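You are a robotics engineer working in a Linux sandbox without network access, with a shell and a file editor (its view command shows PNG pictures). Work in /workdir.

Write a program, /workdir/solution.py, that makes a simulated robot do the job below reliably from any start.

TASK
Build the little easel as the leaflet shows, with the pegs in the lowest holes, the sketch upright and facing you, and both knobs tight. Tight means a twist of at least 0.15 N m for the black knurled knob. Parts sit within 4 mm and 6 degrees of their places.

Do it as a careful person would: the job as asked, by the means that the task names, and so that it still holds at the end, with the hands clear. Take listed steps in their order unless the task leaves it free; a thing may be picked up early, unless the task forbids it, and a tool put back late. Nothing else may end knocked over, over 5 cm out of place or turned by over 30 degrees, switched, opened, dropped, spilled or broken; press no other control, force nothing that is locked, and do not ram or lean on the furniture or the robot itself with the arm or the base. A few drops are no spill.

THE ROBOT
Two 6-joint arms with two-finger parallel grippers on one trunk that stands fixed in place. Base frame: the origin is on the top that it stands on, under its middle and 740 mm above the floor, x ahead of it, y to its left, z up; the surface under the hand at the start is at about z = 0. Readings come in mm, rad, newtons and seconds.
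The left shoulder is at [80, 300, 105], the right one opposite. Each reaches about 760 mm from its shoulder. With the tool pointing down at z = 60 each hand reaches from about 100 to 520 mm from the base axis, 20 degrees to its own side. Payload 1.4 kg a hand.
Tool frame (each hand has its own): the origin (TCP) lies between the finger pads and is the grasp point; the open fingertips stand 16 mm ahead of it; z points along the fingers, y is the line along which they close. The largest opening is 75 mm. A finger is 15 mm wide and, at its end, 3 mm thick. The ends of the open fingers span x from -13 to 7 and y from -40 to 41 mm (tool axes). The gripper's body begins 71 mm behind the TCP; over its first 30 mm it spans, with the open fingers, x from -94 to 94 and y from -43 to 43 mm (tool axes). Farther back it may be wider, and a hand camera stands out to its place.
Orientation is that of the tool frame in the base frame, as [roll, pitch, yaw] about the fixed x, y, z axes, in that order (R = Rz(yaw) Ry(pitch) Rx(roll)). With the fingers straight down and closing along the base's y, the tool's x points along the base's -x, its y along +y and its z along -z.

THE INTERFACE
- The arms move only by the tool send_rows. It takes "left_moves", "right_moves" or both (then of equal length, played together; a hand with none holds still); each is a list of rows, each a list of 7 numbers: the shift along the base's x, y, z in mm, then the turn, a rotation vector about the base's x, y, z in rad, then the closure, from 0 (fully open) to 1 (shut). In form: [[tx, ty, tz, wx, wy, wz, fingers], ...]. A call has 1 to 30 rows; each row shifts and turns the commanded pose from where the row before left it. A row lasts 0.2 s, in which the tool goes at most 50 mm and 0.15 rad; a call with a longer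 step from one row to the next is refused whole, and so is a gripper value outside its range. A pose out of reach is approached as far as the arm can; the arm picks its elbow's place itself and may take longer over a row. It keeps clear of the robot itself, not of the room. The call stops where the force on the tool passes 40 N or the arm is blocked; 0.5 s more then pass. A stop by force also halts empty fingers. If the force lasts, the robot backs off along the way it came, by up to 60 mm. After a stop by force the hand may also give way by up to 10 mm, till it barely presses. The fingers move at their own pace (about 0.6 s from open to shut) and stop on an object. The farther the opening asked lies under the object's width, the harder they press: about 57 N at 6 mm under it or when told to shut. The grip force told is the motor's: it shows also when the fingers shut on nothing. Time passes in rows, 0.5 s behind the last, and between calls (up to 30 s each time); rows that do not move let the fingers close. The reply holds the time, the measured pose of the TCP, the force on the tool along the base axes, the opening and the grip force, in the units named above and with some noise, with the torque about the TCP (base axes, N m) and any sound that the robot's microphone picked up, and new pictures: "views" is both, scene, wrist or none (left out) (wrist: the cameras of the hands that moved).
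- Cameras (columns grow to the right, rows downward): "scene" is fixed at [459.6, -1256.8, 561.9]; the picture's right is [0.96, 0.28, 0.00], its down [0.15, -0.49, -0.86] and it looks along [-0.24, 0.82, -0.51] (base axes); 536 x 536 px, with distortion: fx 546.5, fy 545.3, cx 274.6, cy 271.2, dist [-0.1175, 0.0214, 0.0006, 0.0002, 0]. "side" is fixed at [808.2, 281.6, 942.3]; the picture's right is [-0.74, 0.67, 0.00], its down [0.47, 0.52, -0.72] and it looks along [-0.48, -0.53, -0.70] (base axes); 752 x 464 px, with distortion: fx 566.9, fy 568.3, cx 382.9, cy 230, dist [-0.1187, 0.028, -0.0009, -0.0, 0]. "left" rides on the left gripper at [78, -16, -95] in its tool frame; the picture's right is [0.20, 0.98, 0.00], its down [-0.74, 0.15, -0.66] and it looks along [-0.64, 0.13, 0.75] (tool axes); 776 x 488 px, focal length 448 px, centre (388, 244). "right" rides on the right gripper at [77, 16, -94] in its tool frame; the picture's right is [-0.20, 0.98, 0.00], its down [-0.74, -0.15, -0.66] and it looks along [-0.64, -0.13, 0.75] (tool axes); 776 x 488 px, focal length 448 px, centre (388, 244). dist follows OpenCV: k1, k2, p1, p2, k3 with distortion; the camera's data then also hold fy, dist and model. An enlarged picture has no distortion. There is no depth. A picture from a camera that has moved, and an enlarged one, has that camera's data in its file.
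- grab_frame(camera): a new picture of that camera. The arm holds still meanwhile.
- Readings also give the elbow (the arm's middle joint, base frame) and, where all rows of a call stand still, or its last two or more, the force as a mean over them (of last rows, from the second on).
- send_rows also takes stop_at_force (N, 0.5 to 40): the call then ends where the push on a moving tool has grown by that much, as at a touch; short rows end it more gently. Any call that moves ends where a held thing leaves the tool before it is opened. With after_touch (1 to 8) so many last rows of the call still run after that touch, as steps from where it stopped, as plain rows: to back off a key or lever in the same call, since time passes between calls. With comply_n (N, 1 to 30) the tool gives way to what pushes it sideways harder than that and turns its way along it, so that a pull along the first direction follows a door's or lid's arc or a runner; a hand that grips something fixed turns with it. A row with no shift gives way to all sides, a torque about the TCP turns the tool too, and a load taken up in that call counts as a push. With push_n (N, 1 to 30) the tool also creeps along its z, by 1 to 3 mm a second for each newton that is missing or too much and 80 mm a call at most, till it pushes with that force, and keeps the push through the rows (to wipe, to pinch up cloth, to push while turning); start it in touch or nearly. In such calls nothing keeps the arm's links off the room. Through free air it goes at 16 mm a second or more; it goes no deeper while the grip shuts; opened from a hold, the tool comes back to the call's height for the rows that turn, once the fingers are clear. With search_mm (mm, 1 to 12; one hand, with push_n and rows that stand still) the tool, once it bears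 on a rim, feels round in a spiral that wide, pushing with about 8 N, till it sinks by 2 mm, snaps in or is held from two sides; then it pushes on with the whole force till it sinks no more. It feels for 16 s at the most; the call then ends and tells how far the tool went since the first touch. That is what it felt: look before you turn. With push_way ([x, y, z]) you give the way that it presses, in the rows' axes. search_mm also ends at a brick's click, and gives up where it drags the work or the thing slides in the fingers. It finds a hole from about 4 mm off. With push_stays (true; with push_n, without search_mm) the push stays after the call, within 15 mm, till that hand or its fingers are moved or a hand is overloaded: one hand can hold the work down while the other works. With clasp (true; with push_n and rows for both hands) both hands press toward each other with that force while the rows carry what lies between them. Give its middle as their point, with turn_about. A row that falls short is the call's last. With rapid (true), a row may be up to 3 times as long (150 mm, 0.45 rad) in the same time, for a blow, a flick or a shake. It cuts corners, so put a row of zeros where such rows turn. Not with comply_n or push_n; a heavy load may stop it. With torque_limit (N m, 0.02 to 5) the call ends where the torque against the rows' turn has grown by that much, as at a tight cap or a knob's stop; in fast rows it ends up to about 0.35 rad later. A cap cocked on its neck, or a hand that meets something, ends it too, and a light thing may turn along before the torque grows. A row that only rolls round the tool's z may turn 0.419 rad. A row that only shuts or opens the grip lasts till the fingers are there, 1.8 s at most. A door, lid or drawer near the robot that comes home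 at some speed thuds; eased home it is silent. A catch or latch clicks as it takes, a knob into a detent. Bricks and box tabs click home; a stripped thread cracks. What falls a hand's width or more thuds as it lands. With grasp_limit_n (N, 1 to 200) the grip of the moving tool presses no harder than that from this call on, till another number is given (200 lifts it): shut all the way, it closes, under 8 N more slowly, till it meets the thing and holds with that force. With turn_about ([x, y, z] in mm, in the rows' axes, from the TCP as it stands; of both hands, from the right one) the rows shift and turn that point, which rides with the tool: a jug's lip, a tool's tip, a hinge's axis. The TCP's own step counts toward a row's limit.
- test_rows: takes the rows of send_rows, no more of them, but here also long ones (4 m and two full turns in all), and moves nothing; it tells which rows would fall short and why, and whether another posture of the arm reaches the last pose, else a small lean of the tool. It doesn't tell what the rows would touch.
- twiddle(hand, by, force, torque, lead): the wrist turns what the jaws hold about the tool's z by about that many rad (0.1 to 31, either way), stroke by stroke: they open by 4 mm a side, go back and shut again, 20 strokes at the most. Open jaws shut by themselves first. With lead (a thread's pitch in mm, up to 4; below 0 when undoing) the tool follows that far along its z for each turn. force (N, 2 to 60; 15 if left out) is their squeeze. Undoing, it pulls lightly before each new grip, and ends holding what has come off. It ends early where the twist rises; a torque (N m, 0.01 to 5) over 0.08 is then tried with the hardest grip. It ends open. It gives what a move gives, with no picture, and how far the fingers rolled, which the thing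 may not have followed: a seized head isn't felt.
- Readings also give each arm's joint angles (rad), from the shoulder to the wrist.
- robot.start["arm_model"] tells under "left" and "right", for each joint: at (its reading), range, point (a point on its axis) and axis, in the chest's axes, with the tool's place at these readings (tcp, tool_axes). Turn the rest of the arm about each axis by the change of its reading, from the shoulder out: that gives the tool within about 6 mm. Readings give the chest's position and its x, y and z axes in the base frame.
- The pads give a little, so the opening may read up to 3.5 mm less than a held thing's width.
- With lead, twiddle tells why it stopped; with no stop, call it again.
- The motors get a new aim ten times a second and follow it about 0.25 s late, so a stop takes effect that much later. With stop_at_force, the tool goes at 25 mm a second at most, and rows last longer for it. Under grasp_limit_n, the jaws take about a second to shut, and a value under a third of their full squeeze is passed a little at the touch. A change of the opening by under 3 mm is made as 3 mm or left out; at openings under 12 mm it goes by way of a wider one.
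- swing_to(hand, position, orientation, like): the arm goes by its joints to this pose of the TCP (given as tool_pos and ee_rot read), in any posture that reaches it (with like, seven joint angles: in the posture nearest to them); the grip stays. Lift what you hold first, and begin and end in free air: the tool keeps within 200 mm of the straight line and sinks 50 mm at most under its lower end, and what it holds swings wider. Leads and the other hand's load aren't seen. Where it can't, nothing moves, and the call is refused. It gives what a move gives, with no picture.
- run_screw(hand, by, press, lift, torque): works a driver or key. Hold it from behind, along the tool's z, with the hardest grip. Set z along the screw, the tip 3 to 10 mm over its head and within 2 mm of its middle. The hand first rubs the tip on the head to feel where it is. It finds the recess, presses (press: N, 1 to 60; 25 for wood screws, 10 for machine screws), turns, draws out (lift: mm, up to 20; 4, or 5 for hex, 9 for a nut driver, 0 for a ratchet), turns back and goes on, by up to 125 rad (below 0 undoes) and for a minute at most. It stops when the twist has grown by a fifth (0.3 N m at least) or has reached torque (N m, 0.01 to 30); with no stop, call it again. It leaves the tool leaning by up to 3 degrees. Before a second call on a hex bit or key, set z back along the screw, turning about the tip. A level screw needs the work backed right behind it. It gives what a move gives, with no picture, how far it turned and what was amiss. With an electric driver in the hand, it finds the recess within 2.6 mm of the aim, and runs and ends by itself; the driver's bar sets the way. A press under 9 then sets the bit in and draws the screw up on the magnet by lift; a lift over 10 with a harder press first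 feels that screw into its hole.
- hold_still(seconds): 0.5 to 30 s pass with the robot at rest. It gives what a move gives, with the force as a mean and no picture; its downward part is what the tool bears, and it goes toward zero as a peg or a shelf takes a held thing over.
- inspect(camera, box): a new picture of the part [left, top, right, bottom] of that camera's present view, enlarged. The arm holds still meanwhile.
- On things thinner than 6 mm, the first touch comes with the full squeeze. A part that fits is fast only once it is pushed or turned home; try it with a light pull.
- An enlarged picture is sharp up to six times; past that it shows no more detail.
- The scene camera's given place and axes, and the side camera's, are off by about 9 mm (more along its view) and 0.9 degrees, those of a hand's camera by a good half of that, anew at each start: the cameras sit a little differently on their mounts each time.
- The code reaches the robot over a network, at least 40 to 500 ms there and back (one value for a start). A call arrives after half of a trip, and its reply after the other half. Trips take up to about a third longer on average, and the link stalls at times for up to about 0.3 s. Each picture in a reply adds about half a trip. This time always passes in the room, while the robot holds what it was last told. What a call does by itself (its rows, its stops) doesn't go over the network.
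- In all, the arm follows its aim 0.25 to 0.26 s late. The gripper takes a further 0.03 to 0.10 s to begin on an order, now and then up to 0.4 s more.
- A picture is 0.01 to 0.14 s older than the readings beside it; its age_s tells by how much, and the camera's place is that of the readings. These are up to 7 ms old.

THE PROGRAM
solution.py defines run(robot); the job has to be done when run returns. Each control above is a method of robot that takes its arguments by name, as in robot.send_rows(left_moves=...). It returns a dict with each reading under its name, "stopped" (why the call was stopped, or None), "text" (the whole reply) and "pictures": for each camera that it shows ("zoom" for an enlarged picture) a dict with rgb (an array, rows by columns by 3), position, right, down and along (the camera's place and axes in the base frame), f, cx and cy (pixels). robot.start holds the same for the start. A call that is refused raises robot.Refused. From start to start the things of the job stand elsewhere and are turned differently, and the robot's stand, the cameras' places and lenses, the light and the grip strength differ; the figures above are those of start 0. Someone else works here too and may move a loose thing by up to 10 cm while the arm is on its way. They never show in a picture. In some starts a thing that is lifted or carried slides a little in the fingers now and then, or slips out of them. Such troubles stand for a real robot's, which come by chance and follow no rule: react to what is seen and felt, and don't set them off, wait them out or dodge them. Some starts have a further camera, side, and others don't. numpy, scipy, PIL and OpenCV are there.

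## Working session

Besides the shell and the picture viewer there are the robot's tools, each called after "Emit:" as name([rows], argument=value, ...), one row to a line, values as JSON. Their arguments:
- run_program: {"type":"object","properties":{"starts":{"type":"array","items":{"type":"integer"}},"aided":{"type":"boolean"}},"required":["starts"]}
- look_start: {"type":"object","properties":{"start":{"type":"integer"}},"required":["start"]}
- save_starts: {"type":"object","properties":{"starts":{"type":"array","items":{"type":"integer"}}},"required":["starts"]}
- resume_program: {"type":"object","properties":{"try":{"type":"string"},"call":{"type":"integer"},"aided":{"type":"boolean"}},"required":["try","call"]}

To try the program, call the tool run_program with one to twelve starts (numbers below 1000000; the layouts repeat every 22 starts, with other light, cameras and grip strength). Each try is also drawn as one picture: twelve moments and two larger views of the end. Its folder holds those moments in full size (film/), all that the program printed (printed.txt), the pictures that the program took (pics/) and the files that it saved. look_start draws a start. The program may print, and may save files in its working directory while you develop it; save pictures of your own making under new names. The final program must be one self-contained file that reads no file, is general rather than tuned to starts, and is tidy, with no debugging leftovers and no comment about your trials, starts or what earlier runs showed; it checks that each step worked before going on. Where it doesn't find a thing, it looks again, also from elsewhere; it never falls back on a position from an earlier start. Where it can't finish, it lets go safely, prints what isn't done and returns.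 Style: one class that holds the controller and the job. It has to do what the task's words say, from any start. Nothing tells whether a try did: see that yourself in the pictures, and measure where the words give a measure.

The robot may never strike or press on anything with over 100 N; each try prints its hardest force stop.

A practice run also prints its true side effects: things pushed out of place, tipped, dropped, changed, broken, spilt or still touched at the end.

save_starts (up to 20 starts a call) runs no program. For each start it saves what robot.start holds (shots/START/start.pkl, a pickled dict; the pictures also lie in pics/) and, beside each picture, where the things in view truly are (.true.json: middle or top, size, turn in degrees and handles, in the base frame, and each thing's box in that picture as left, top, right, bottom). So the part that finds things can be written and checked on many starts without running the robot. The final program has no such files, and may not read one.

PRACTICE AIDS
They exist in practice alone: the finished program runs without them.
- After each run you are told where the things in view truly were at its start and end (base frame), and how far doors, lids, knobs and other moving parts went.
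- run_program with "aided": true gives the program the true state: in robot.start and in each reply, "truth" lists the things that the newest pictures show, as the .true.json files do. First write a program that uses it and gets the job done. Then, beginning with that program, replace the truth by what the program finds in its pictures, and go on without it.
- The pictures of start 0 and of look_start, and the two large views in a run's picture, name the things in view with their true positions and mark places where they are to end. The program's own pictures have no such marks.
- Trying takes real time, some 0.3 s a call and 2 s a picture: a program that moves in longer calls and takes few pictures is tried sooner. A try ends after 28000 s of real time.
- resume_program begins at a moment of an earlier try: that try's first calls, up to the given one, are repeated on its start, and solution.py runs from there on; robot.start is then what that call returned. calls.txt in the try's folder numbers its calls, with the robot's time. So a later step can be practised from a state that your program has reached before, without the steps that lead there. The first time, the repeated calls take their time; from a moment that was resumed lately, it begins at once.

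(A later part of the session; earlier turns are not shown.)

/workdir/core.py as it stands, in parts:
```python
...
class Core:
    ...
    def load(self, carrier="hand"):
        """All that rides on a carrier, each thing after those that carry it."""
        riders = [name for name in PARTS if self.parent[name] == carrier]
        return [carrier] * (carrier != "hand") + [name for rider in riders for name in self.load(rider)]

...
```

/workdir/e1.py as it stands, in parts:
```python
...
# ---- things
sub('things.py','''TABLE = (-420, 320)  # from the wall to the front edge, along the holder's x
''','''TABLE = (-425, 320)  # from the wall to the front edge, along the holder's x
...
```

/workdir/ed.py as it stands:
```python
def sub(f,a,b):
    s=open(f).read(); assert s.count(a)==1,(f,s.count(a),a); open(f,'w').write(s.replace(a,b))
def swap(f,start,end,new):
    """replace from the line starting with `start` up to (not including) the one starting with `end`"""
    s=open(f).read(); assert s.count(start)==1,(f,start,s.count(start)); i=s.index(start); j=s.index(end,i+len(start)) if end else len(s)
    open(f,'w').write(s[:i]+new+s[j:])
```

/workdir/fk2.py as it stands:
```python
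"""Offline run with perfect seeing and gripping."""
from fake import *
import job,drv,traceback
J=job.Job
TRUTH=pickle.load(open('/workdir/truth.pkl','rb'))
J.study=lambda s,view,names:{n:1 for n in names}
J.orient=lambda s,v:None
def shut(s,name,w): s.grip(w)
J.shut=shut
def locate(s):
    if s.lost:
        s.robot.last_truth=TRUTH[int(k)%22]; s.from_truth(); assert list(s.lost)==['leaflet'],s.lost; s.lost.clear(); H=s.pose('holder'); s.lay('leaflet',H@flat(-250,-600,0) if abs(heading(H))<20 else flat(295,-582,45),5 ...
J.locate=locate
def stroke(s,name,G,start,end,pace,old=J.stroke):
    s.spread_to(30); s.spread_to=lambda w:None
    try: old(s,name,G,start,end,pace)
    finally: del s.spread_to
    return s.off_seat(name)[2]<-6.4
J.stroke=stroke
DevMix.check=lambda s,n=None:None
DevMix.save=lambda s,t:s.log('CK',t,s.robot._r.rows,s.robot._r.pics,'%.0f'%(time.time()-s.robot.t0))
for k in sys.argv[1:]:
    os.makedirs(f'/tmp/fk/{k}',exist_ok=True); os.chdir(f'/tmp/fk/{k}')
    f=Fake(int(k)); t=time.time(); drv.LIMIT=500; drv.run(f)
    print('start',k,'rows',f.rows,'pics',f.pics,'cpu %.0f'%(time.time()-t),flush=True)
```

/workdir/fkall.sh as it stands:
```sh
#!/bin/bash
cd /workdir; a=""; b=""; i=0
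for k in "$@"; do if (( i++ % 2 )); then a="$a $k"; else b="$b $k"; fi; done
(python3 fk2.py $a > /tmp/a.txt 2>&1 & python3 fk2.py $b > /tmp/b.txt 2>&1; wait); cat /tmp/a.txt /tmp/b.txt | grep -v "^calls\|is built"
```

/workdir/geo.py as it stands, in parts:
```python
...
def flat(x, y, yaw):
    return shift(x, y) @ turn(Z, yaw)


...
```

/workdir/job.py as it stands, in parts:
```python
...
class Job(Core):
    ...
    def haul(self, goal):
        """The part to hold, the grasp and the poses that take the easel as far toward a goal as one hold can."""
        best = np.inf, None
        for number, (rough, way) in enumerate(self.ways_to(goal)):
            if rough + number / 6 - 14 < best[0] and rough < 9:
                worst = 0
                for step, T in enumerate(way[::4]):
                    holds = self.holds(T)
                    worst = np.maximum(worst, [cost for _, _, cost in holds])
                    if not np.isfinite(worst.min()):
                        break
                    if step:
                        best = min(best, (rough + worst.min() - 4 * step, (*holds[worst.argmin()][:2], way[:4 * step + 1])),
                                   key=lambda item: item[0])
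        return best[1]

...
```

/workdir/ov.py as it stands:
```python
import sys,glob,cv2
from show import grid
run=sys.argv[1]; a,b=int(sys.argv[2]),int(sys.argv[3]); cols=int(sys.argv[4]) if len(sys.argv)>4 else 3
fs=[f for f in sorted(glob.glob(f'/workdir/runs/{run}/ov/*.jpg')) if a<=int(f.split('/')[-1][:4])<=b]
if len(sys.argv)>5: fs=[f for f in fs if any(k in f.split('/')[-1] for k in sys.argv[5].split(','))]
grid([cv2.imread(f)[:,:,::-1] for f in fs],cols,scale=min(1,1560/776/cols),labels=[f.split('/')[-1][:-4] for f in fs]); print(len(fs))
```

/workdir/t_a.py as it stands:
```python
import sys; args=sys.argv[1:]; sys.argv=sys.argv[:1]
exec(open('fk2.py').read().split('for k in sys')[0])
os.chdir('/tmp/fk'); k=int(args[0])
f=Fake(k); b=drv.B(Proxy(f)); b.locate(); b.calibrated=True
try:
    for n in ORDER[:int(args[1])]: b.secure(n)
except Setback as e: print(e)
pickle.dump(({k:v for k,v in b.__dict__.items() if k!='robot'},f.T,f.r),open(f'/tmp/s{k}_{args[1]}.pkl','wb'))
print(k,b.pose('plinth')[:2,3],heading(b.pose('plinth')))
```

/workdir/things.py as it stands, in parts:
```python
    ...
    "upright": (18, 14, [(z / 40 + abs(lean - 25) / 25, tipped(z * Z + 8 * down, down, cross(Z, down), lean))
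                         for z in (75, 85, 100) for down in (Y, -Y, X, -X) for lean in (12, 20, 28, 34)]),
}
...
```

```bash
cd /workdir && python3 - <<'E'
import pickle
TR=pickle.load(open('/workdir/truth.pkl','rb'))
print({t['name'] for k in TR for t in TR[k]})
for k in TR:
    for t in TR[k]:
        if 'leaf' in t['name'] or 'instr' in t['name']: print(k,t['centre'],t['yaw'],t['size'],end='; ')
E
grep -h -i "leaflet" runs/024_start*/printed.txt | head -5
```

```text
{'easel leaflet', 'ledge peg', 'easel ledge', 'dark clamp bar', 'easel plinth', 'easel brace', 'easel upright', 'dust trough', 'black knurled knob', 'easel top rail', 'cornfield sketch'}
4 [295.0, -582.0, 133.0] 135.0 [420.0, 193.0, 265.0]; LOST ['plinth', 'leaflet', 'rail']
LOST ['plinth', 'leaflet', 'clamp', 'rail', 'trough']
```

```bash
cd /workdir && python3 - <<'E'
from ed import sub, swap
sub('things.py','for z in (75, 85, 100) for down in (Y, -Y, X, -X) for lean in (12, 20, 28, 34)]','for z, lean in ((75, 20), (75, 28), (75, 34), (90, 28), (90, 38), (100, 45), (112, 48))\n                         for down in (Y, X, -X)]')
sub('job.py','if rough + number / 6 - 14 < best[0] and rough < 9:','if rough + number / 6 - 14 < best[0] and rough < 25:')
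sub('fk2.py','flat(-250,-600,0)','flat(-240,-625,0)')
E
STOP="peg 2" timeout 570 ./fkall.sh 0 1 2 3 5 6 7 8 9 10 11 12 13 14 15 16 17 18 19 20 21; for k in 0 1 2 3 5 6 7 8 9 10 11 12 13 14 15 16 17 18 19 20 21; do echo $k $(grep ^slide /tmp/fk/$k/log.txt | cut -d'[' -f1 | cut -c7-); done | tr '\n' ';'
```

```text
start 1 rows 1192 pics 113 cpu 31
start 3 rows 1159 pics 113 cpu 32
start 6 rows 1191 pics 113 cpu 28
start 8 rows 1162 pics 113 cpu 27
start 10 rows 1170 pics 113 cpu 22
start 12 rows 1154 pics 113 cpu 30
start 14 rows 1183 pics 113 cpu 22
start 16 rows 1257 pics 113 cpu 21
start 18 rows 1168 pics 113 cpu 20
start 20 rows 1200 pics 113 cpu 27
start 0 rows 1164 pics 113 cpu 32
start 2 rows 1260 pics 113 cpu 35
start 5 rows 1218 pics 113 cpu 33
start 7 rows 1154 pics 113 cpu 19
start 9 rows 1145 pics 113 cpu 25
start 11 rows 1154 pics 113 cpu 30
start 13 rows 1149 pics 113 cpu 21
start 15 rows 1143 pics 113 cpu 20
start 17 rows 1168 pics 113 cpu 22
start 19 rows 1194 pics 113 cpu 25
start 21 rows 1171 pics 113 cpu 22
0 plinth 21 upright 1 21;1 plinth 21 upright 1 21;2 plinth 21 upright 1 21;3 plinth 21 upright 1 21;5 plinth 21 upright 1 21;6 plinth 21 upright 1 21;7 plinth 21 upright 1 21;8 plinth 21 upright 1 21;9 plinth 21 upright 1 21;10 plinth 21 upright 1 21;11 plinth 21 upright 1 21;12 plinth 21 upright 1 21;13 plinth 21 upright 1 21;14 plinth 21 upright 1 21;15 plinth 21 upright 1 21;16 plinth 21 upright 1 21;17 plinth 21 upright 1 21;18 plinth 21 upright 1 21;19 plinth 21 upright 1 21;20 plinth 21 upright 1 21;21 plinth 21 upright 1 21;
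```

```bash
cd /workdir && cp drv.py solution.py && mkdir -p old/v3 && cp geo.py arm.py things.py core.py job.py old/v3/
```

```text
(no output)
```

Emit:
run_program(starts=[23,25,27,30], aided=true)

```text
start 23: the program ran to its end; ended at 1499 s after 872 calls; force stops 3, the hardest at 43 N; side effects: easel sketch is still touched; easel post1 is still touched; picture: runs/025_start23/film.png
truly, at the start (base frame, mm): easel plinth middle [247.0, -231.0, 14.0], turned 80.0 degrees; easel upright middle [350.0, -399.0, 9.0], turned 88.0 degrees; easel brace middle [290.0, -45.0, 31.0], turned 90.0 degrees; ledge peg middle [295.0, 42.0, 31.0], turned 90.0 degrees; easel upright middle [331.0, -449.0, 9.0], turned 95.0 degrees; easel brace middle [290.0, 0.0, 31.0], turned 90.0 degrees; ledge peg middle [295.0, 86.0, 31.0], turned 90.0 degrees; dust trough middle [426.0, -212.0, 8.0], turned 116.0 degrees; easel ledge middle [245.0, -591.0, 12.0], turned 85.0 degrees; cornfield sketch middle [230.0, 20.0, 56.0], turned 90.0 degrees; dark clamp bar middle [329.0, -591.0, 10.0], turned 83.0 degrees; easel top rail middle [497.0, -587.0, 7.0], turned 91.0 degrees; black knurled knob middle [407.0, -79.0, 8.0], turned 62.0 degrees; black knurled knob middle [485.0, -59.0, 8.0], turned 120.0 degrees
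truly, at the end (base frame, mm): easel plinth middle [339.0, -171.0, 14.0], turned 1.0 degrees; easel upright middle [395.0, -164.0, 121.0], turned -179.0 degrees; easel brace middle [278.0, -130.0, 39.0], turned 1.0 degrees; ledge peg middle [277.0, -172.0, 70.0], turned 7.0 degrees; easel upright middle [275.0, -164.0, 121.0], turned -179.0 degrees; easel brace middle [398.0, -128.0, 39.0], turned 1.0 degrees; ledge peg middle [397.0, -179.0, 69.0], turned 4.0 degrees; dust trough middle [341.0, -219.0, 31.0], turned 1.0 degrees; easel ledge middle [337.0, -173.0, 90.0], turned 1.0 degrees; cornfield sketch middle [344.0, -191.0, 152.0], turned 0.0 degrees; dark clamp bar middle [329.0, -591.0, 10.0], turned 83.0 degrees; easel top rail middle [497.0, -587.0, 7.0], turned 91.0 degrees; black knurled knob middle [406.0, -74.0, 8.0], turned 57.0 degrees; black knurled knob middle [485.0, -59.0, 8.0], turned 120.0 degrees
#88 setback: the fingers missed the plinth secure secure make_room slide shut
#524 setback: the sketch has come out again secure secure mount_part
#677 setback: the sketch does not go in secure secure mount_part insert
#693 setback: no grasp on the upright 1 suits secure secure mend mount_part fetch plan
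#705 setback: no grasp on the upright 1 suits secure secure mend mount_part fetch plan
#872 setback: the sketch does not go in secure secure mount_part insert
calls 872 t 1499 real 3445

start 25: the program crashed; ended at 1663 s after 862 calls; force stops 1, the hardest at 60 N; side effects: easel knob0 is still touched; picture: runs/025_start25/film.png
truly, at the start (base frame, mm): easel plinth middle [271.0, -272.0, 14.0], turned 86.0 degrees; easel upright middle [173.0, -431.0, 9.0], turned 84.0 degrees; easel brace middle [240.0, -95.0, 31.0], turned 90.0 degrees; ledge peg middle [245.0, -8.0, 31.0], turned 90.0 degrees; easel upright middle [349.0, -513.0, 9.0], turned 88.0 degrees; easel brace middle [240.0, -50.0, 31.0], turned 90.0 degrees; ledge peg middle [245.0, 36.0, 31.0], turned 90.0 degrees; dust trough middle [397.0, -308.0, 8.0], turned 84.0 degrees; easel ledge middle [104.0, -640.0, 12.0], turned 76.0 degrees; cornfield sketch middle [180.0, -30.0, 56.0], turned 90.0 degrees; dark clamp bar middle [257.0, -654.0, 10.0], turned 121.0 degrees; easel top rail middle [380.0, -665.0, 7.0], turned 97.0 degrees; black knurled knob middle [405.0, -119.0, 8.0], turned 118.0 degrees; black knurled knob middle [447.0, -43.0, 8.0], turned 101.0 degrees
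truly, at the end (base frame, mm): easel plinth middle [358.0, -484.0, 14.0], turned -146.0 degrees; easel upright middle [311.0, -521.0, 122.0], turned 34.0 degrees; easel brace middle [431.0, -485.0, 39.0], turned -146.0 degrees; ledge peg middle [408.0, -450.0, 70.0], turned -142.0 degrees; easel upright middle [412.0, -455.0, 121.0], turned 34.0 degrees; easel brace middle [331.0, -552.0, 39.0], turned -146.0 degrees; ledge peg middle [308.0, -515.0, 71.0], turned -133.0 degrees; dust trough middle [331.0, -443.0, 31.0], turned -146.0 degrees; easel ledge middle [356.0, -480.0, 91.0], turned -147.0 degrees; cornfield sketch middle [351.0, -472.0, 137.0], turned -147.0 degrees; dark clamp bar middle [357.0, -480.0, 189.0], turned -147.0 degrees; easel top rail middle [361.0, -486.0, 222.0], turned 32.0 degrees; black knurled knob middle [311.0, -518.0, 238.0], turned -16.0 degrees; black knurled knob middle [412.0, -454.0, 243.0], turned -82.0 degrees
#194 setback: the knob 2 is not where it was secure secure mount_part fetch put_down miss lose
#250 setback: the knob 2 is not where it was secure secure mount_part fetch put_down miss lose
#716 setback: the fingers missed the knob 2 tighten tighten stroke
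#725 setback: the arm was stopped on its way: stopped in row 10 (right hand): the force on the tool passed its limit at 60 N (the readings are from after the stop); the commanded pose is now the measured one recover confirm travel
#739 setback: the plinth is not where it was recover confirm lose
WATCHDOG
watchdog

start 27: the program ran to its end; ended at 1766 s after 860 calls; force stops 0; side effects: none; picture: runs/025_start27/film.png
truly, at the start (base frame, mm): easel plinth middle [241.0, -248.0, 14.0], turned 73.0 degrees; easel upright middle [313.0, -405.0, 9.0], turned 86.0 degrees; easel brace middle [290.0, -45.0, 31.0], turned 90.0 degrees; ledge peg middle [295.0, 42.0, 31.0], turned 90.0 degrees; easel upright middle [320.0, -460.0, 9.0], turned 89.0 degrees; easel brace middle [290.0, 0.0, 31.0], turned 90.0 degrees; ledge peg middle [295.0, 86.0, 31.0], turned 90.0 degrees; dust trough middle [456.0, -161.0, 8.0], turned 123.0 degrees; easel ledge middle [230.0, -586.0, 12.0], turned 96.0 degrees; cornfield sketch middle [230.0, 20.0, 56.0], turned 90.0 degrees; dark clamp bar middle [320.0, -619.0, 10.0], turned 87.0 degrees; easel top rail middle [419.0, -596.0, 7.0], turned 80.0 degrees; black knurled knob middle [418.0, -46.0, 8.0], turned 89.0 degrees; black knurled knob middle [403.0, 61.0, 8.0], turned 85.0 degrees
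truly, at the end (base frame, mm): easel plinth middle [396.0, -400.0, 14.0], turned -90.0 degrees; easel upright middle [401.0, -460.0, 121.0], turned 90.0 degrees; easel brace middle [438.0, -340.0, 39.0], turned -90.0 degrees; ledge peg middle [395.0, -340.0, 70.0], turned -85.0 degrees; easel upright middle [401.0, -340.0, 121.0], turned 90.0 degrees; easel brace middle [438.0, -460.0, 39.0], turned -90.0 degrees; ledge peg middle [394.0, -460.0, 70.0], turned -85.0 degrees; dust trough middle [348.0, -399.0, 31.0], turned -90.0 degrees; easel ledge middle [392.0, -399.0, 90.0], turned -90.0 degrees; cornfield sketch middle [381.0, -398.0, 137.0], turned -90.0 degrees; dark clamp bar middle [392.0, -399.0, 188.0], turned -90.0 degrees; easel top rail middle [401.0, -400.0, 222.0], turned 90.0 degrees; black knurled knob middle [400.0, -460.0, 243.0], turned -74.0 degrees; black knurled knob middle [399.0, -340.0, 243.0], turned -51.0 degrees
#397 setback: the clamp is not where it was secure secure mount_part fetch take reach expect miss lose
#772 setback: the knob 2 does not show as it should tighten tighten reach expect
#776 setback: the arm was stopped on its way: stopped in row 6 (right hand): the arm was blocked (hand on something outside); the commanded pose is now the measured one recover confirm travel
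#779 setback: the arm was stopped on its way: stopped in row 6 (right hand): the arm was blocked (hand on something outside); the commanded pose is now the measured one recover confirm travel
#794 setback: the plinth is not where it was recover confirm lose
#859 nowhere to be seen: plinth recover locate
#860 the knob 2 is not tight; the knob 1 is not tight
calls 860 t 1766 real 3372

start 30: the program ran to its end; ended at 842 s after 428 calls; force stops 0; side effects: easel post1 is still touched; picture: runs/025_start30/film.png
truly, at the start (base frame, mm): easel plinth middle [228.0, -253.0, 14.0], turned 100.0 degrees; easel upright middle [308.0, -421.0, 9.0], turned 87.0 degrees; easel brace middle [240.0, -95.0, 31.0], turned 90.0 degrees; ledge peg middle [245.0, -8.0, 31.0], turned 90.0 degrees; easel upright middle [260.0, -470.0, 9.0], turned 90.0 degrees; easel brace middle [240.0, -50.0, 31.0], turned 90.0 degrees; ledge peg middle [245.0, 36.0, 31.0], turned 90.0 degrees; dust trough middle [394.0, -251.0, 8.0], turned 104.0 degrees; easel ledge middle [175.0, -643.0, 12.0], turned 89.0 degrees; cornfield sketch middle [180.0, -30.0, 56.0], turned 90.0 degrees; dark clamp bar middle [293.0, -680.0, 10.0], turned 87.0 degrees; easel top rail middle [394.0, -677.0, 7.0], turned 70.0 degrees; black knurled knob middle [399.0, -127.0, 8.0], turned 70.0 degrees; black knurled knob middle [424.0, -44.0, 8.0], turned 53.0 degrees
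truly, at the end (base frame, mm): easel plinth middle [272.0, -142.0, 65.0], turned -65.0 degrees; easel upright middle [325.0, -238.0, 121.0], turned 115.0 degrees; easel brace middle [295.0, -91.0, 118.0], turned -65.0 degrees; ledge peg middle [245.0, -8.0, 31.0], turned 90.0 degrees; easel upright middle [257.0, -124.0, 387.0], turned 169.0 degrees; easel brace middle [337.0, -183.0, 52.0], turned -65.0 degrees; ledge peg middle [245.0, 36.0, 31.0], turned 90.0 degrees; dust trough middle [283.0, -314.0, 8.0], turned 49.0 degrees; easel ledge middle [175.0, -643.0, 12.0], turned 89.0 degrees; cornfield sketch middle [176.0, -30.0, 56.0], turned 90.0 degrees; dark clamp bar middle [293.0, -680.0, 10.0], turned 87.0 degrees; easel top rail middle [394.0, -677.0, 7.0], turned 70.0 degrees; black knurled knob middle [399.0, -127.0, 8.0], turned 70.0 degrees; black knurled knob middle [424.0, -44.0, 8.0], turned 53.0 degrees
#170 setback: the upright 2 is not where it was secure secure mount_part fetch take reach expect lose
#208 setback: the fingers missed the upright 2 secure secure mount_part fetch take shut
#361 setback: the plinth is not where it was secure secure make_room slide reach expect miss lose
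#427 nowhere to be seen: plinth recover locate
#428 the peg 1 is not in its place; the peg 2 is not in its place; the ledge is not in its place; the sketch is not in its place; the clamp is not in its place; the rail is not in its place; the knob 2 is not in its place; the knob 1 is not in its place; the knob 2 is not tight; the knob 1 is not tight; the sketch does not face the robot
calls 428 t 842 real 1668
```

```bash
cd /workdir; for k in 23 25 27 30; do echo "--- $k"; grep "^== CK" runs/025_start$k/log.txt | awk '{printf "%s #%s t%s; ",$3,$5,$7}'; grep "^== CK" runs/025_start$k/log.txt | tail -1; done; grep -n "STEP\|^SAY\|^OFF\|^== [a-z]\|^slide\|MEND" runs/025_start30/log.txt | cut -c1-260
```

```text
--- 23
survey #36 t98; cal #44 t118; trough #74 t163; upright1 #165 t305; upright2 #224 t396; brace1 #267 t468; brace2 #312 t542; peg1 #360 t643; peg2 #394 t705; ledge #464 t826; == CK ledge call 464 t 826 real 1569 send 980 grab 194 insp 168
--- 25
survey #42 t116; cal #50 t138; trough #78 t173; upright1 #138 t266; upright2 #183 t341; brace1 #240 t441; brace2 #294 t548; peg1 #340 t640; peg2 #395 t734; ledge #456 t837; sketch #494 t903; clamp #544 t998; rail #576 t1049; knob2 #627 t1119; knob1 #674 t1184; face0 #707 t1258; face0 #788 t1432; == CK face0 call 788 t 1432 real 2906 send 1823 grab 361 insp 334
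--- 27
survey #12 t40; cal #20 t64; trough #61 t134; upright1 #114 t240; upright2 #158 t321; brace1 #201 t405; brace2 #255 t511; peg1 #301 t620; peg2 #379 t764; ledge #455 t933; sketch #537 t1082; clamp #590 t1196; rail #627 t1268; knob2 #673 t1346; knob1 #747 t1462; face0 #769 t1525; == CK face0 call 769 t 1525 real 3008 send 1890 grab 409 insp 387
--- 30
survey #54 t160; cal #62 t179; trough #119 t247; upright1 #167 t321; upright2 #259 t478; brace1 #302 t566; brace2 #343 t633; == CK brace2 call 343 t 633 real 1141 send 682 grab 152 insp 101
1155:== plinth err[17.8  1.2 -0.1]; ledge TRUE[-113.4 -374.9   12. ] err[-0.5  0.9  0.3] yaw-11 tilt0; clamp TRUE[  -3.6 -431.8   10. ] err[-0.7  0.6  0.2] yaw-13 tilt0; upright 1 TRUE[   0.3 -219.3    9. ] err[-1.   0.5  0.3] yaw-10 tilt90; upright 2 TRUE[  5
1157:STEP trough
1310:OFF trough [ 1.22 -0.14 -0.28 -0.02  0.14 -0.03]
1311:== trough TRUE[57.1 -0.8 31. ] err[-0.2  0.7 -0.3] yaw0 tilt0
1313:STEP upright 1
1348:slide plinth 21 [ 333.88 -241.78  -54.  ] [-31.76  82.2   37.57]
1462:OFF upright 1 [-0.05 -0.01  0.68 -0.06  0.12 -0.46]
1463:== upright 1 TRUE[  0.3 -59.9 121. ] err[-0.1  0.   0.7] yaw-180 tilt0
1465:STEP upright 2
1485:SAY setback: the upright 2 is not where it was ['secure', 'secure', 'mount_part', 'fetch', 'take', 'reach', 'expect', 'lose']
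1710:STEP upright 2
1743:SAY setback: the fingers missed the upright 2 ['secure', 'secure', 'mount_part', 'fetch', 'take', 'shut']
1769:STEP upright 2
1897:OFF upright 2 [-0.    0.01  0.55  0.    0.15  0.01]
1898:== upright 2 TRUE[  1.3  59.9 121. ] err[-1.   0.1  0.5] yaw-180 tilt0
1900:STEP brace 1
2032:OFF brace 1 [-1.11  0.35 -0.14  0.87  0.75  0.26]
2033:== brace 1 TRUE[-35.3 -60.   39. ] err[-0.  -0.1  0.2] yaw0 tilt0
2035:STEP brace 2
2183:OFF brace 2 [-0.    0.41 -0.05  0.68  0.85 -0.11]
2184:== brace 2 TRUE[-32.9  60.   39. ] err[-1.2  0.2  0.3] yaw-1 tilt0
2186:STEP peg 1
2223:slide upright 1 21 [ 366.98 -256.86 -100.  ] [ 0.   -9.01 83.12]
2264:slide upright 1 21 [ 366.98 -256.86 -100.  ] [ 0.   -9.01 83.12]
2284:SAY setback: the plinth is not where it was ['secure', 'secure', 'make_room', 'slide', 'reach', 'expect', 'miss', 'lose']
2835:SAY nowhere to be seen: plinth ['recover', 'locate']
2837:SAY the peg 1 is not in its place; the peg 2 is not in its place; the ledge is not in its place; the sketch is not in its place; the clamp is not in its place; the rail is not in its place; the knob 2 is not in its place; the knob 1 is not in its place; t
2838:== ledge TRUE[306.1 413.1  12. ] err[  -7.1 -698.9   -0.4] yaw154 tilt0; clamp TRUE[214.8 496.5  10. ] err[ 162.6 -686.6   -1.1] yaw152 tilt0; rail TRUE[122.  536.4   7. ] err[ 290.1 -631.6   -1.3] yaw135 tilt0; knob 1 TRUE[-172.7  -24.6    8. ] err[  8.4
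```

View /workdir/runs/025_start30/film.png

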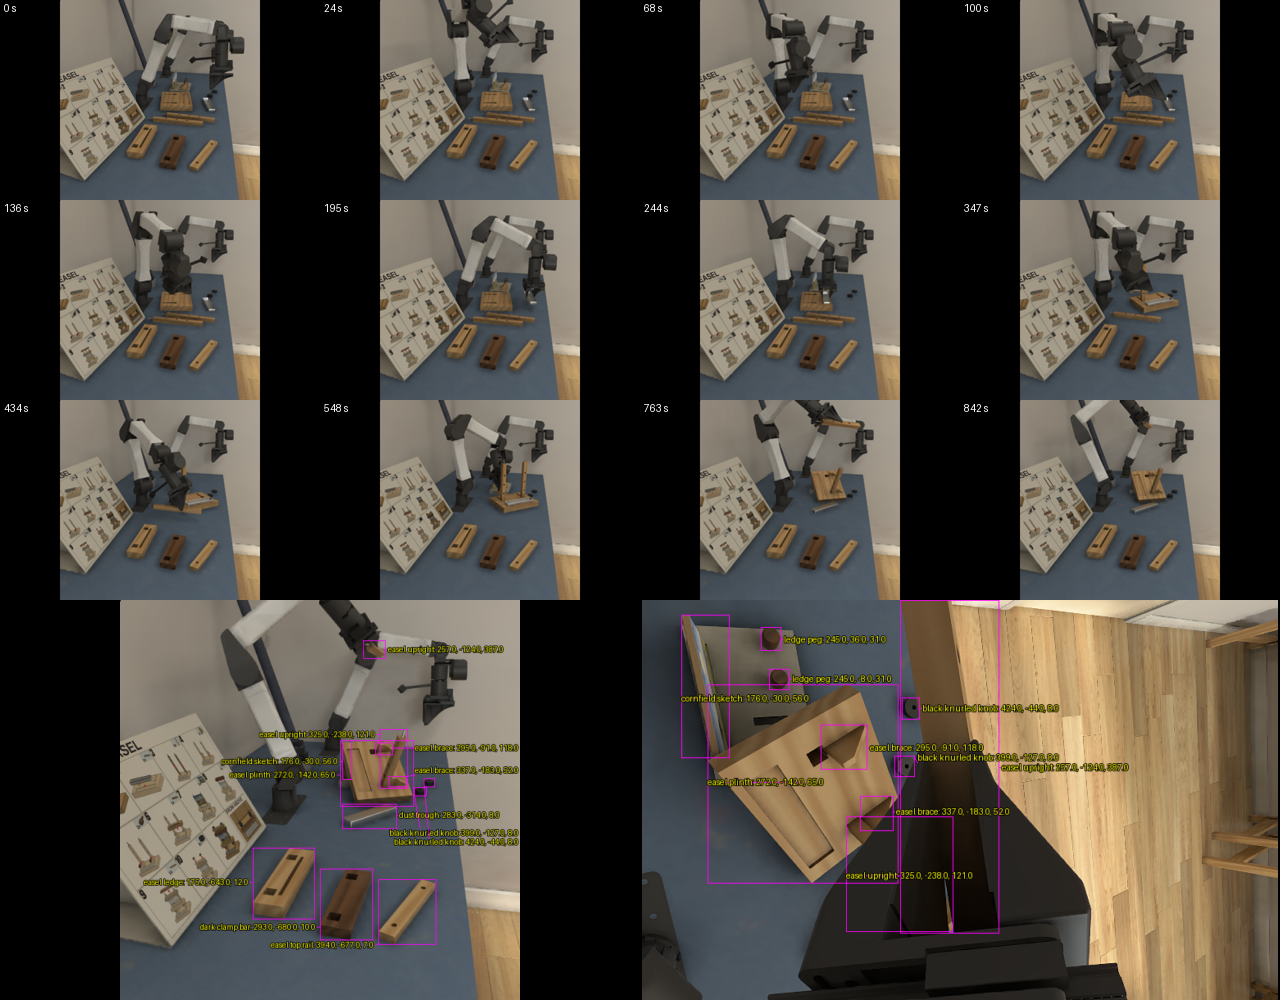

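```bash
cd /workdir && sed -n '2223,2300p' runs/025_start30/log.txt | cut -c1-190
```

```text
slide upright 1 21 [ 366.98 -256.86 -100.  ] [ 0.   -9.01 83.12]
#346 t649 r 30r [ -81.1 -183.1  108.7] [-12.9 -38.1  79.9] c0.57  -> [ 242.6 -343.4  185.1] F [-0.3 -2.   2. ] T [-0.05  0.11  0.05] w 32.0 g 0.0 
#347 t651 r 6r [-12.8  48.5 -64.2] [ 9.3  7.9 -0.3] c0.57  -> [ 233.2 -294.6  122.4] F [ 0.5 -3.4  1.6] T [ 0.08 -0.02  0.06] w 32.0 g 0.1 
#348 grab_frame {'camera': 'right'}
   see right holder: share 0.00 n 0 odds 0.0 d [-0. -0.  0.] [0. 0. 0.]
   see right plinth: share 0.76 n 21 odds 1.0 d [-2.  -0.8 -2.2] [-0.2  0.3  0.1]
   see right leaflet: share 0.00 n 0 odds 0.0 d [0. 0. 0.] [0. 0. 0.]
   see right ledge: share 0.00 n 0 odds 0.0 d [ 0. -0.  0.] [0. 0. 0.]
   see right clamp: share 0.00 n 0 odds 0.0 d [-0.  0. -0.] [0. 0. 0.]
   see right upright 1: share 0.91 n 78 odds 0.9 d [ 0.1  0.6 -0.2] [-0.1 -0.2  0.2]
   see right upright 2: share 1.00 n 26 odds 0.5 d [-0.2 -0.   0.1] [ 0.   0.  -0.1]
   see right rail: share 0.00 n 0 odds 0.0 d [ 0.  0. -0.] [0. 0. 0.]
   see right trough: share 1.00 n 30 odds 2.0 d [ 0.2 -0.5 -0.4] [-0.5  1.9  0.6]
   see right knob 1: share 0.86 n 35 odds 0.1 d [-0.1 -0.1 -0. ] [ 0. -0.  0.]
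   see right knob 2: share 0.00 n 0 odds 0.0 d [0. 0. 0.] [0. 0. 0.]
   see right sketch: share 0.00 n 0 odds 0.0 d [-0.  0. -0.] [0. 0. 0.]
   see right brace 1: share 0.92 n 13 odds 0.7 d [-0.2  0.   0.3] [-0.3 -0.2 -0.1]
   see right brace 2: share 0.90 n 20 odds 0.5 d [-0.1 -0.1 -0.1] [-0.4 -0.  -0.3]
   see right peg 1: share 0.47 n 19 odds 0.5 d [-0.2 -0.  -0.2] [-0.1 -0.   0. ]
   see right peg 2: share 0.78 n 9 odds 0.4 d [-0.1 -0.  -0.3] [-0.1 -0.   0. ]
#349 t655 r 5r [ 14.5   7.8 -31.5] [-0.8  0.4  0.2] c0.57  -> [ 246.2 -286.3   91. ] F [-0.5 -3.4  2.2] T [0.06 0.04 0.08] w 32.0 g 0.0 
#350 grab_frame {'camera': 'right'}
   see right plinth: share 0.87 n 45 odds 1.2 d [-0.3 -0.4  0.4] [0.1 0.1 0. ]
   see right upright 2: share 1.00 n 28 odds 0.5 d [-0.2 -0.1  0.1] [ 0.   0.  -0.1]
   see right upright 1: share 0.93 n 76 odds 0.8 d [-0.   0.4 -0. ] [-0.   0.1  0.1]
#351 t657 r 5r [ 16.    8.9 -12.9] [-0.7  0.4 -0.3] c0.57  -> [ 261.9 -278.1   78.5] F [-0.4 -2.1  2.7] T [0.07 0.01 0.03] w 32.0 g 0.0 
#352 t658 r 3r [ 1.   0.2 -0.5] [ 0.  -0.2  0. ] c0.57  -> [ 263.3 -277.8   77. ] F [-0.8 -2.   1.3] T [0.03 0.02 0.06] w 32.0 g 0.1 
#353 t659 r 1r [0. 0. 0.] [0. 0. 0.] c1.00 {'grasp_limit_n': 200} -> [ 263.4 -277.7   77.3] F [-1.2 -1.6  1.3] T [0.03 0.07 0.05] w 17.2 g 51.7 
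#354 t662 r 22r [25.1 26.2 -0.8] [ -6.2  -1.  -47.1] c1.00  -> [ 268.5 -288.4   74.3] F [-1.9 -3.3  2.3] T [0.3  0.19 1.24] w 17.2 g 52.2 
   TEXT right hand out of reach, approached as far as the arm can: row 13 (row 13: the arm would meet the robot's body; short by 3.0 mm and 0.035 rad)
#355 t663 r 11r [31.6 21.5  7.8] [ -1.6  -1.9 -26.5] c1.00  -> [ 268.6 -288.4   74.2] F [-0.8 -3.3  2.3] T [0.3  0.18 1.24] w 17.2 g 52.0 
   TEXT right hand out of reach, approached as far as the arm can: row 1 (row 1: the arm would meet the robot's body; short by 4.0 mm and 0.052 rad)
#356 t667 r 20r [-51.4 -58.4  -9.8] [ 6.1  2.7 59.9] c1.00  -> [ 248.9 -326.3   85.5] F [ 0.8  4.5 12. ] T [-0.38 -0.4  -0.9 ] w 17.5 g 51.7 
   TEXT right hand out of reach, approached as far as the arm can: row 16 (row 16: joint 6 at its end (1 is at the shoulder); short by 4.0 mm and 0.052 rad)
#357 t668 r 1r [0. 0. 0.] [0. 0. 0.] c0.57 {'grasp_limit_n': 200} -> [ 236.3 -337.    69.1] F [ 0.9 -0.5  1.7] T [ 0.18  0.17 -0.17] w 32.3 g 0.1 
#358 t669 r 5r [-14.  -31.2  28.6] [ 0.5 -0.4  0.1] c0.57  -> [ 236.8 -339.8   69.6] F [ 0.7  5.1 -1.1] T [ 0.1   0.13 -0.21] w 32.3 g 0.1 
   TEXT right hand out of reach, approached as far as the arm can: row 1 (row 1: joint 6 at its end (1 is at the shoulder); short by 13.0 mm and 0.0 rad)
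#359 grab_frame {'camera': 'right'}
   see right plinth: share 0.16 n 102 odds 1.5 d [6.9 6.4 0.2] [ 0.  -0.3  1.3]
   see right upright 1: share 0.38 n 58 odds 2.4 d [-12.3 -10.1  -0.1] [-0.3  0.5 -4.1]
   see right upright 2: share 0.54 n 13 odds 1.5 d [11.1  2.6  0. ] [ 0.  -0.1 -2.3]
slide upright 1 21 [ 366.98 -256.86 -100.  ] [ 0.   -9.01 83.12]
#360 t675 r 10r [-2.1 38.5 49.2] [ -6.1  -6.  -36.5] c0.57  -> [ 232.2 -312.4  108.4] F [-0.2 -1.9  0.5] T [-0.05  0.11  0.  ] w 32.3 g 0.1 
   TEXT right hand out of reach, approached as far as the arm can: row 7 (row 7: the arm would meet the robot's body; short by 5.0 mm and 0.052 rad)
#361 grab_frame {'camera': 'right'}
   see right holder: share 1.00 n 15 odds 0.8 d [-1.7  1.5  0.4] [0.3 0.3 0. ]
   see right plinth: share 0.17 n 35 odds 0.7 d [-0.2  1.4 -0.2] [-0.   0.  -2.3]
   see right leaflet: share 0.00 n 0 odds 0.0 d [-0.  0. -0.] [0. 0. 0.]
   see right ledge: share 0.00 n 0 odds 0.0 d [-0.  0.  0.] [0. 0. 0.]
   see right clamp: share 0.00 n 0 odds 0.0 d [-0. -0. -0.] [0. 0. 0.]
   see right upright 1: share 0.98 n 43 odds 2.3 d [-6.5  6.3  1.7] [ 0.3 -0.8 -1.7]
   see right upright 2: share 0.00 n 0 odds 0.0 d [ 0. -0.  0.] [0. 0. 0.]
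   see right rail: share 0.00 n 0 odds 0.0 d [-0. -0. -0.] [0. 0. 0.]
   see right trough: share 0.46 n 41 odds 2.1 d [ 7.4 -8.  -0.6] [-0.2  0.2 -6.2]
   see right knob 1: share 0.89 n 36 odds 1.4 d [ 0.8 -0.  -1.2] [-0.3  0.  -0.2]
   see right knob 2: share 0.12 n 25 odds 0.2 d [-0.1  0.   0. ] [ 0. -0.  0.]
   see right sketch: share 0.00 n 0 odds 0.0 d [-0. -0.  0.] [0. 0. 0.]
   see right brace 1: share 0.18 n 17 odds 0.5 d [-0.2  0.4  0.4] [-0.   0.   0.3]
   see right brace 2: share 0.40 n 5 odds 0.0 d [-0.1 -0.   0. ] [-0. -0.  0.]
   see right peg 1: share 0.00 n 0 odds 0.0 d [-0.  0.  0.] [0. 0. 0.]
   see right peg 2: share 0.00 n 0 odds 0.0 d [-0.  0. -0.] [0. 0. 0.]
SAY setback: the plinth is not where it was ['secure', 'secure', 'make_room', 'slide', 'reach', 'expect', 'miss', 'lose']
RECOVER
#362 t679 r 2r [0. 0. 0.] [0. 0. 0.] c0.57  -> [ 232.5 -312.3  108.6] F [-0.1 -2.   0.5] T [-0.04  0.05 -0.02] w 32.3 g 0.0 
#363 t680 r 1r [0. 0. 0.] [0. 0. 0.] c0.46 {'grasp_limit_n': 200} -> [ 232.1 -311.1  108.7] F [ 0.5 -1.9  1.9] T [-0.07  0.08  0.01] w 40.6 g 0.1 
#364 t687 r 30r [ 68.9  -2.9 146.1] [ 71.3  -0.2 -32.1] c1.00  -> [ 299.6 -324.7  237.7] F [ 0.4  1.  -3. ] T [-0.77  0.37 -0.04] w 17.5 g 52.1 
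#365 t692 r 24r [ 16.  -37.1 -86.6] [ 82.3  66.3 -31.8] c1.00  -> [ 317.1 -353.7  158.2] F [-1.5  3.4 -4.7] T [-0.59 -0.02  0.02] w 17.5 g 51.6 
#366 grab_frame {'camera': 'right'}
   orient ['holder', 'knob 2', 'sketch', 'peg 1', 'peg 2'] 0.87 134 1.7
   see right holder: share 0.87 n 60 odds 1.1 d [ 1.9 -0.1  1. ] [ 0.1  0.1 -0.3]
   see right leaflet: share 0.00 n 0 odds 0.0 d [-0.  0. -0.] [0. 0. 0.]
   see right ledge: share 0.00 n 0 odds 0.0 d [0. 0. 0.] [0. 0. 0.]
   see right clamp: share 0.00 n 0 odds 0.0 d [-0.  0. -0.] [0. 0. 0.]
   see right rail: share 0.00 n 0 odds 0.0 d [-0.  0.  0.] [0. 0. 0.]
   see right knob 1: share 0.00 n 0 odds 0.0 d [ 0.  0. -0.] [0. 0. 0.]
   see right knob 2: share 0.00 n 0 odds 0.0 d [-0.  0.  0.] [0. 0. 0.]
   see right sketch: share 0.94 n 16 odds 0.9 d [-0.5 -0.3  0.1] [-0.2  0.4  0. ]
   see right peg 1: share 0.91 n 33 odds 0.5 d [ 0.1  0.  -0.2] [ 0.1  0.  -0. ]
```

```bash
cd /workdir && python3 ov.py 025_start30 346 366 3
```

```text
5
```

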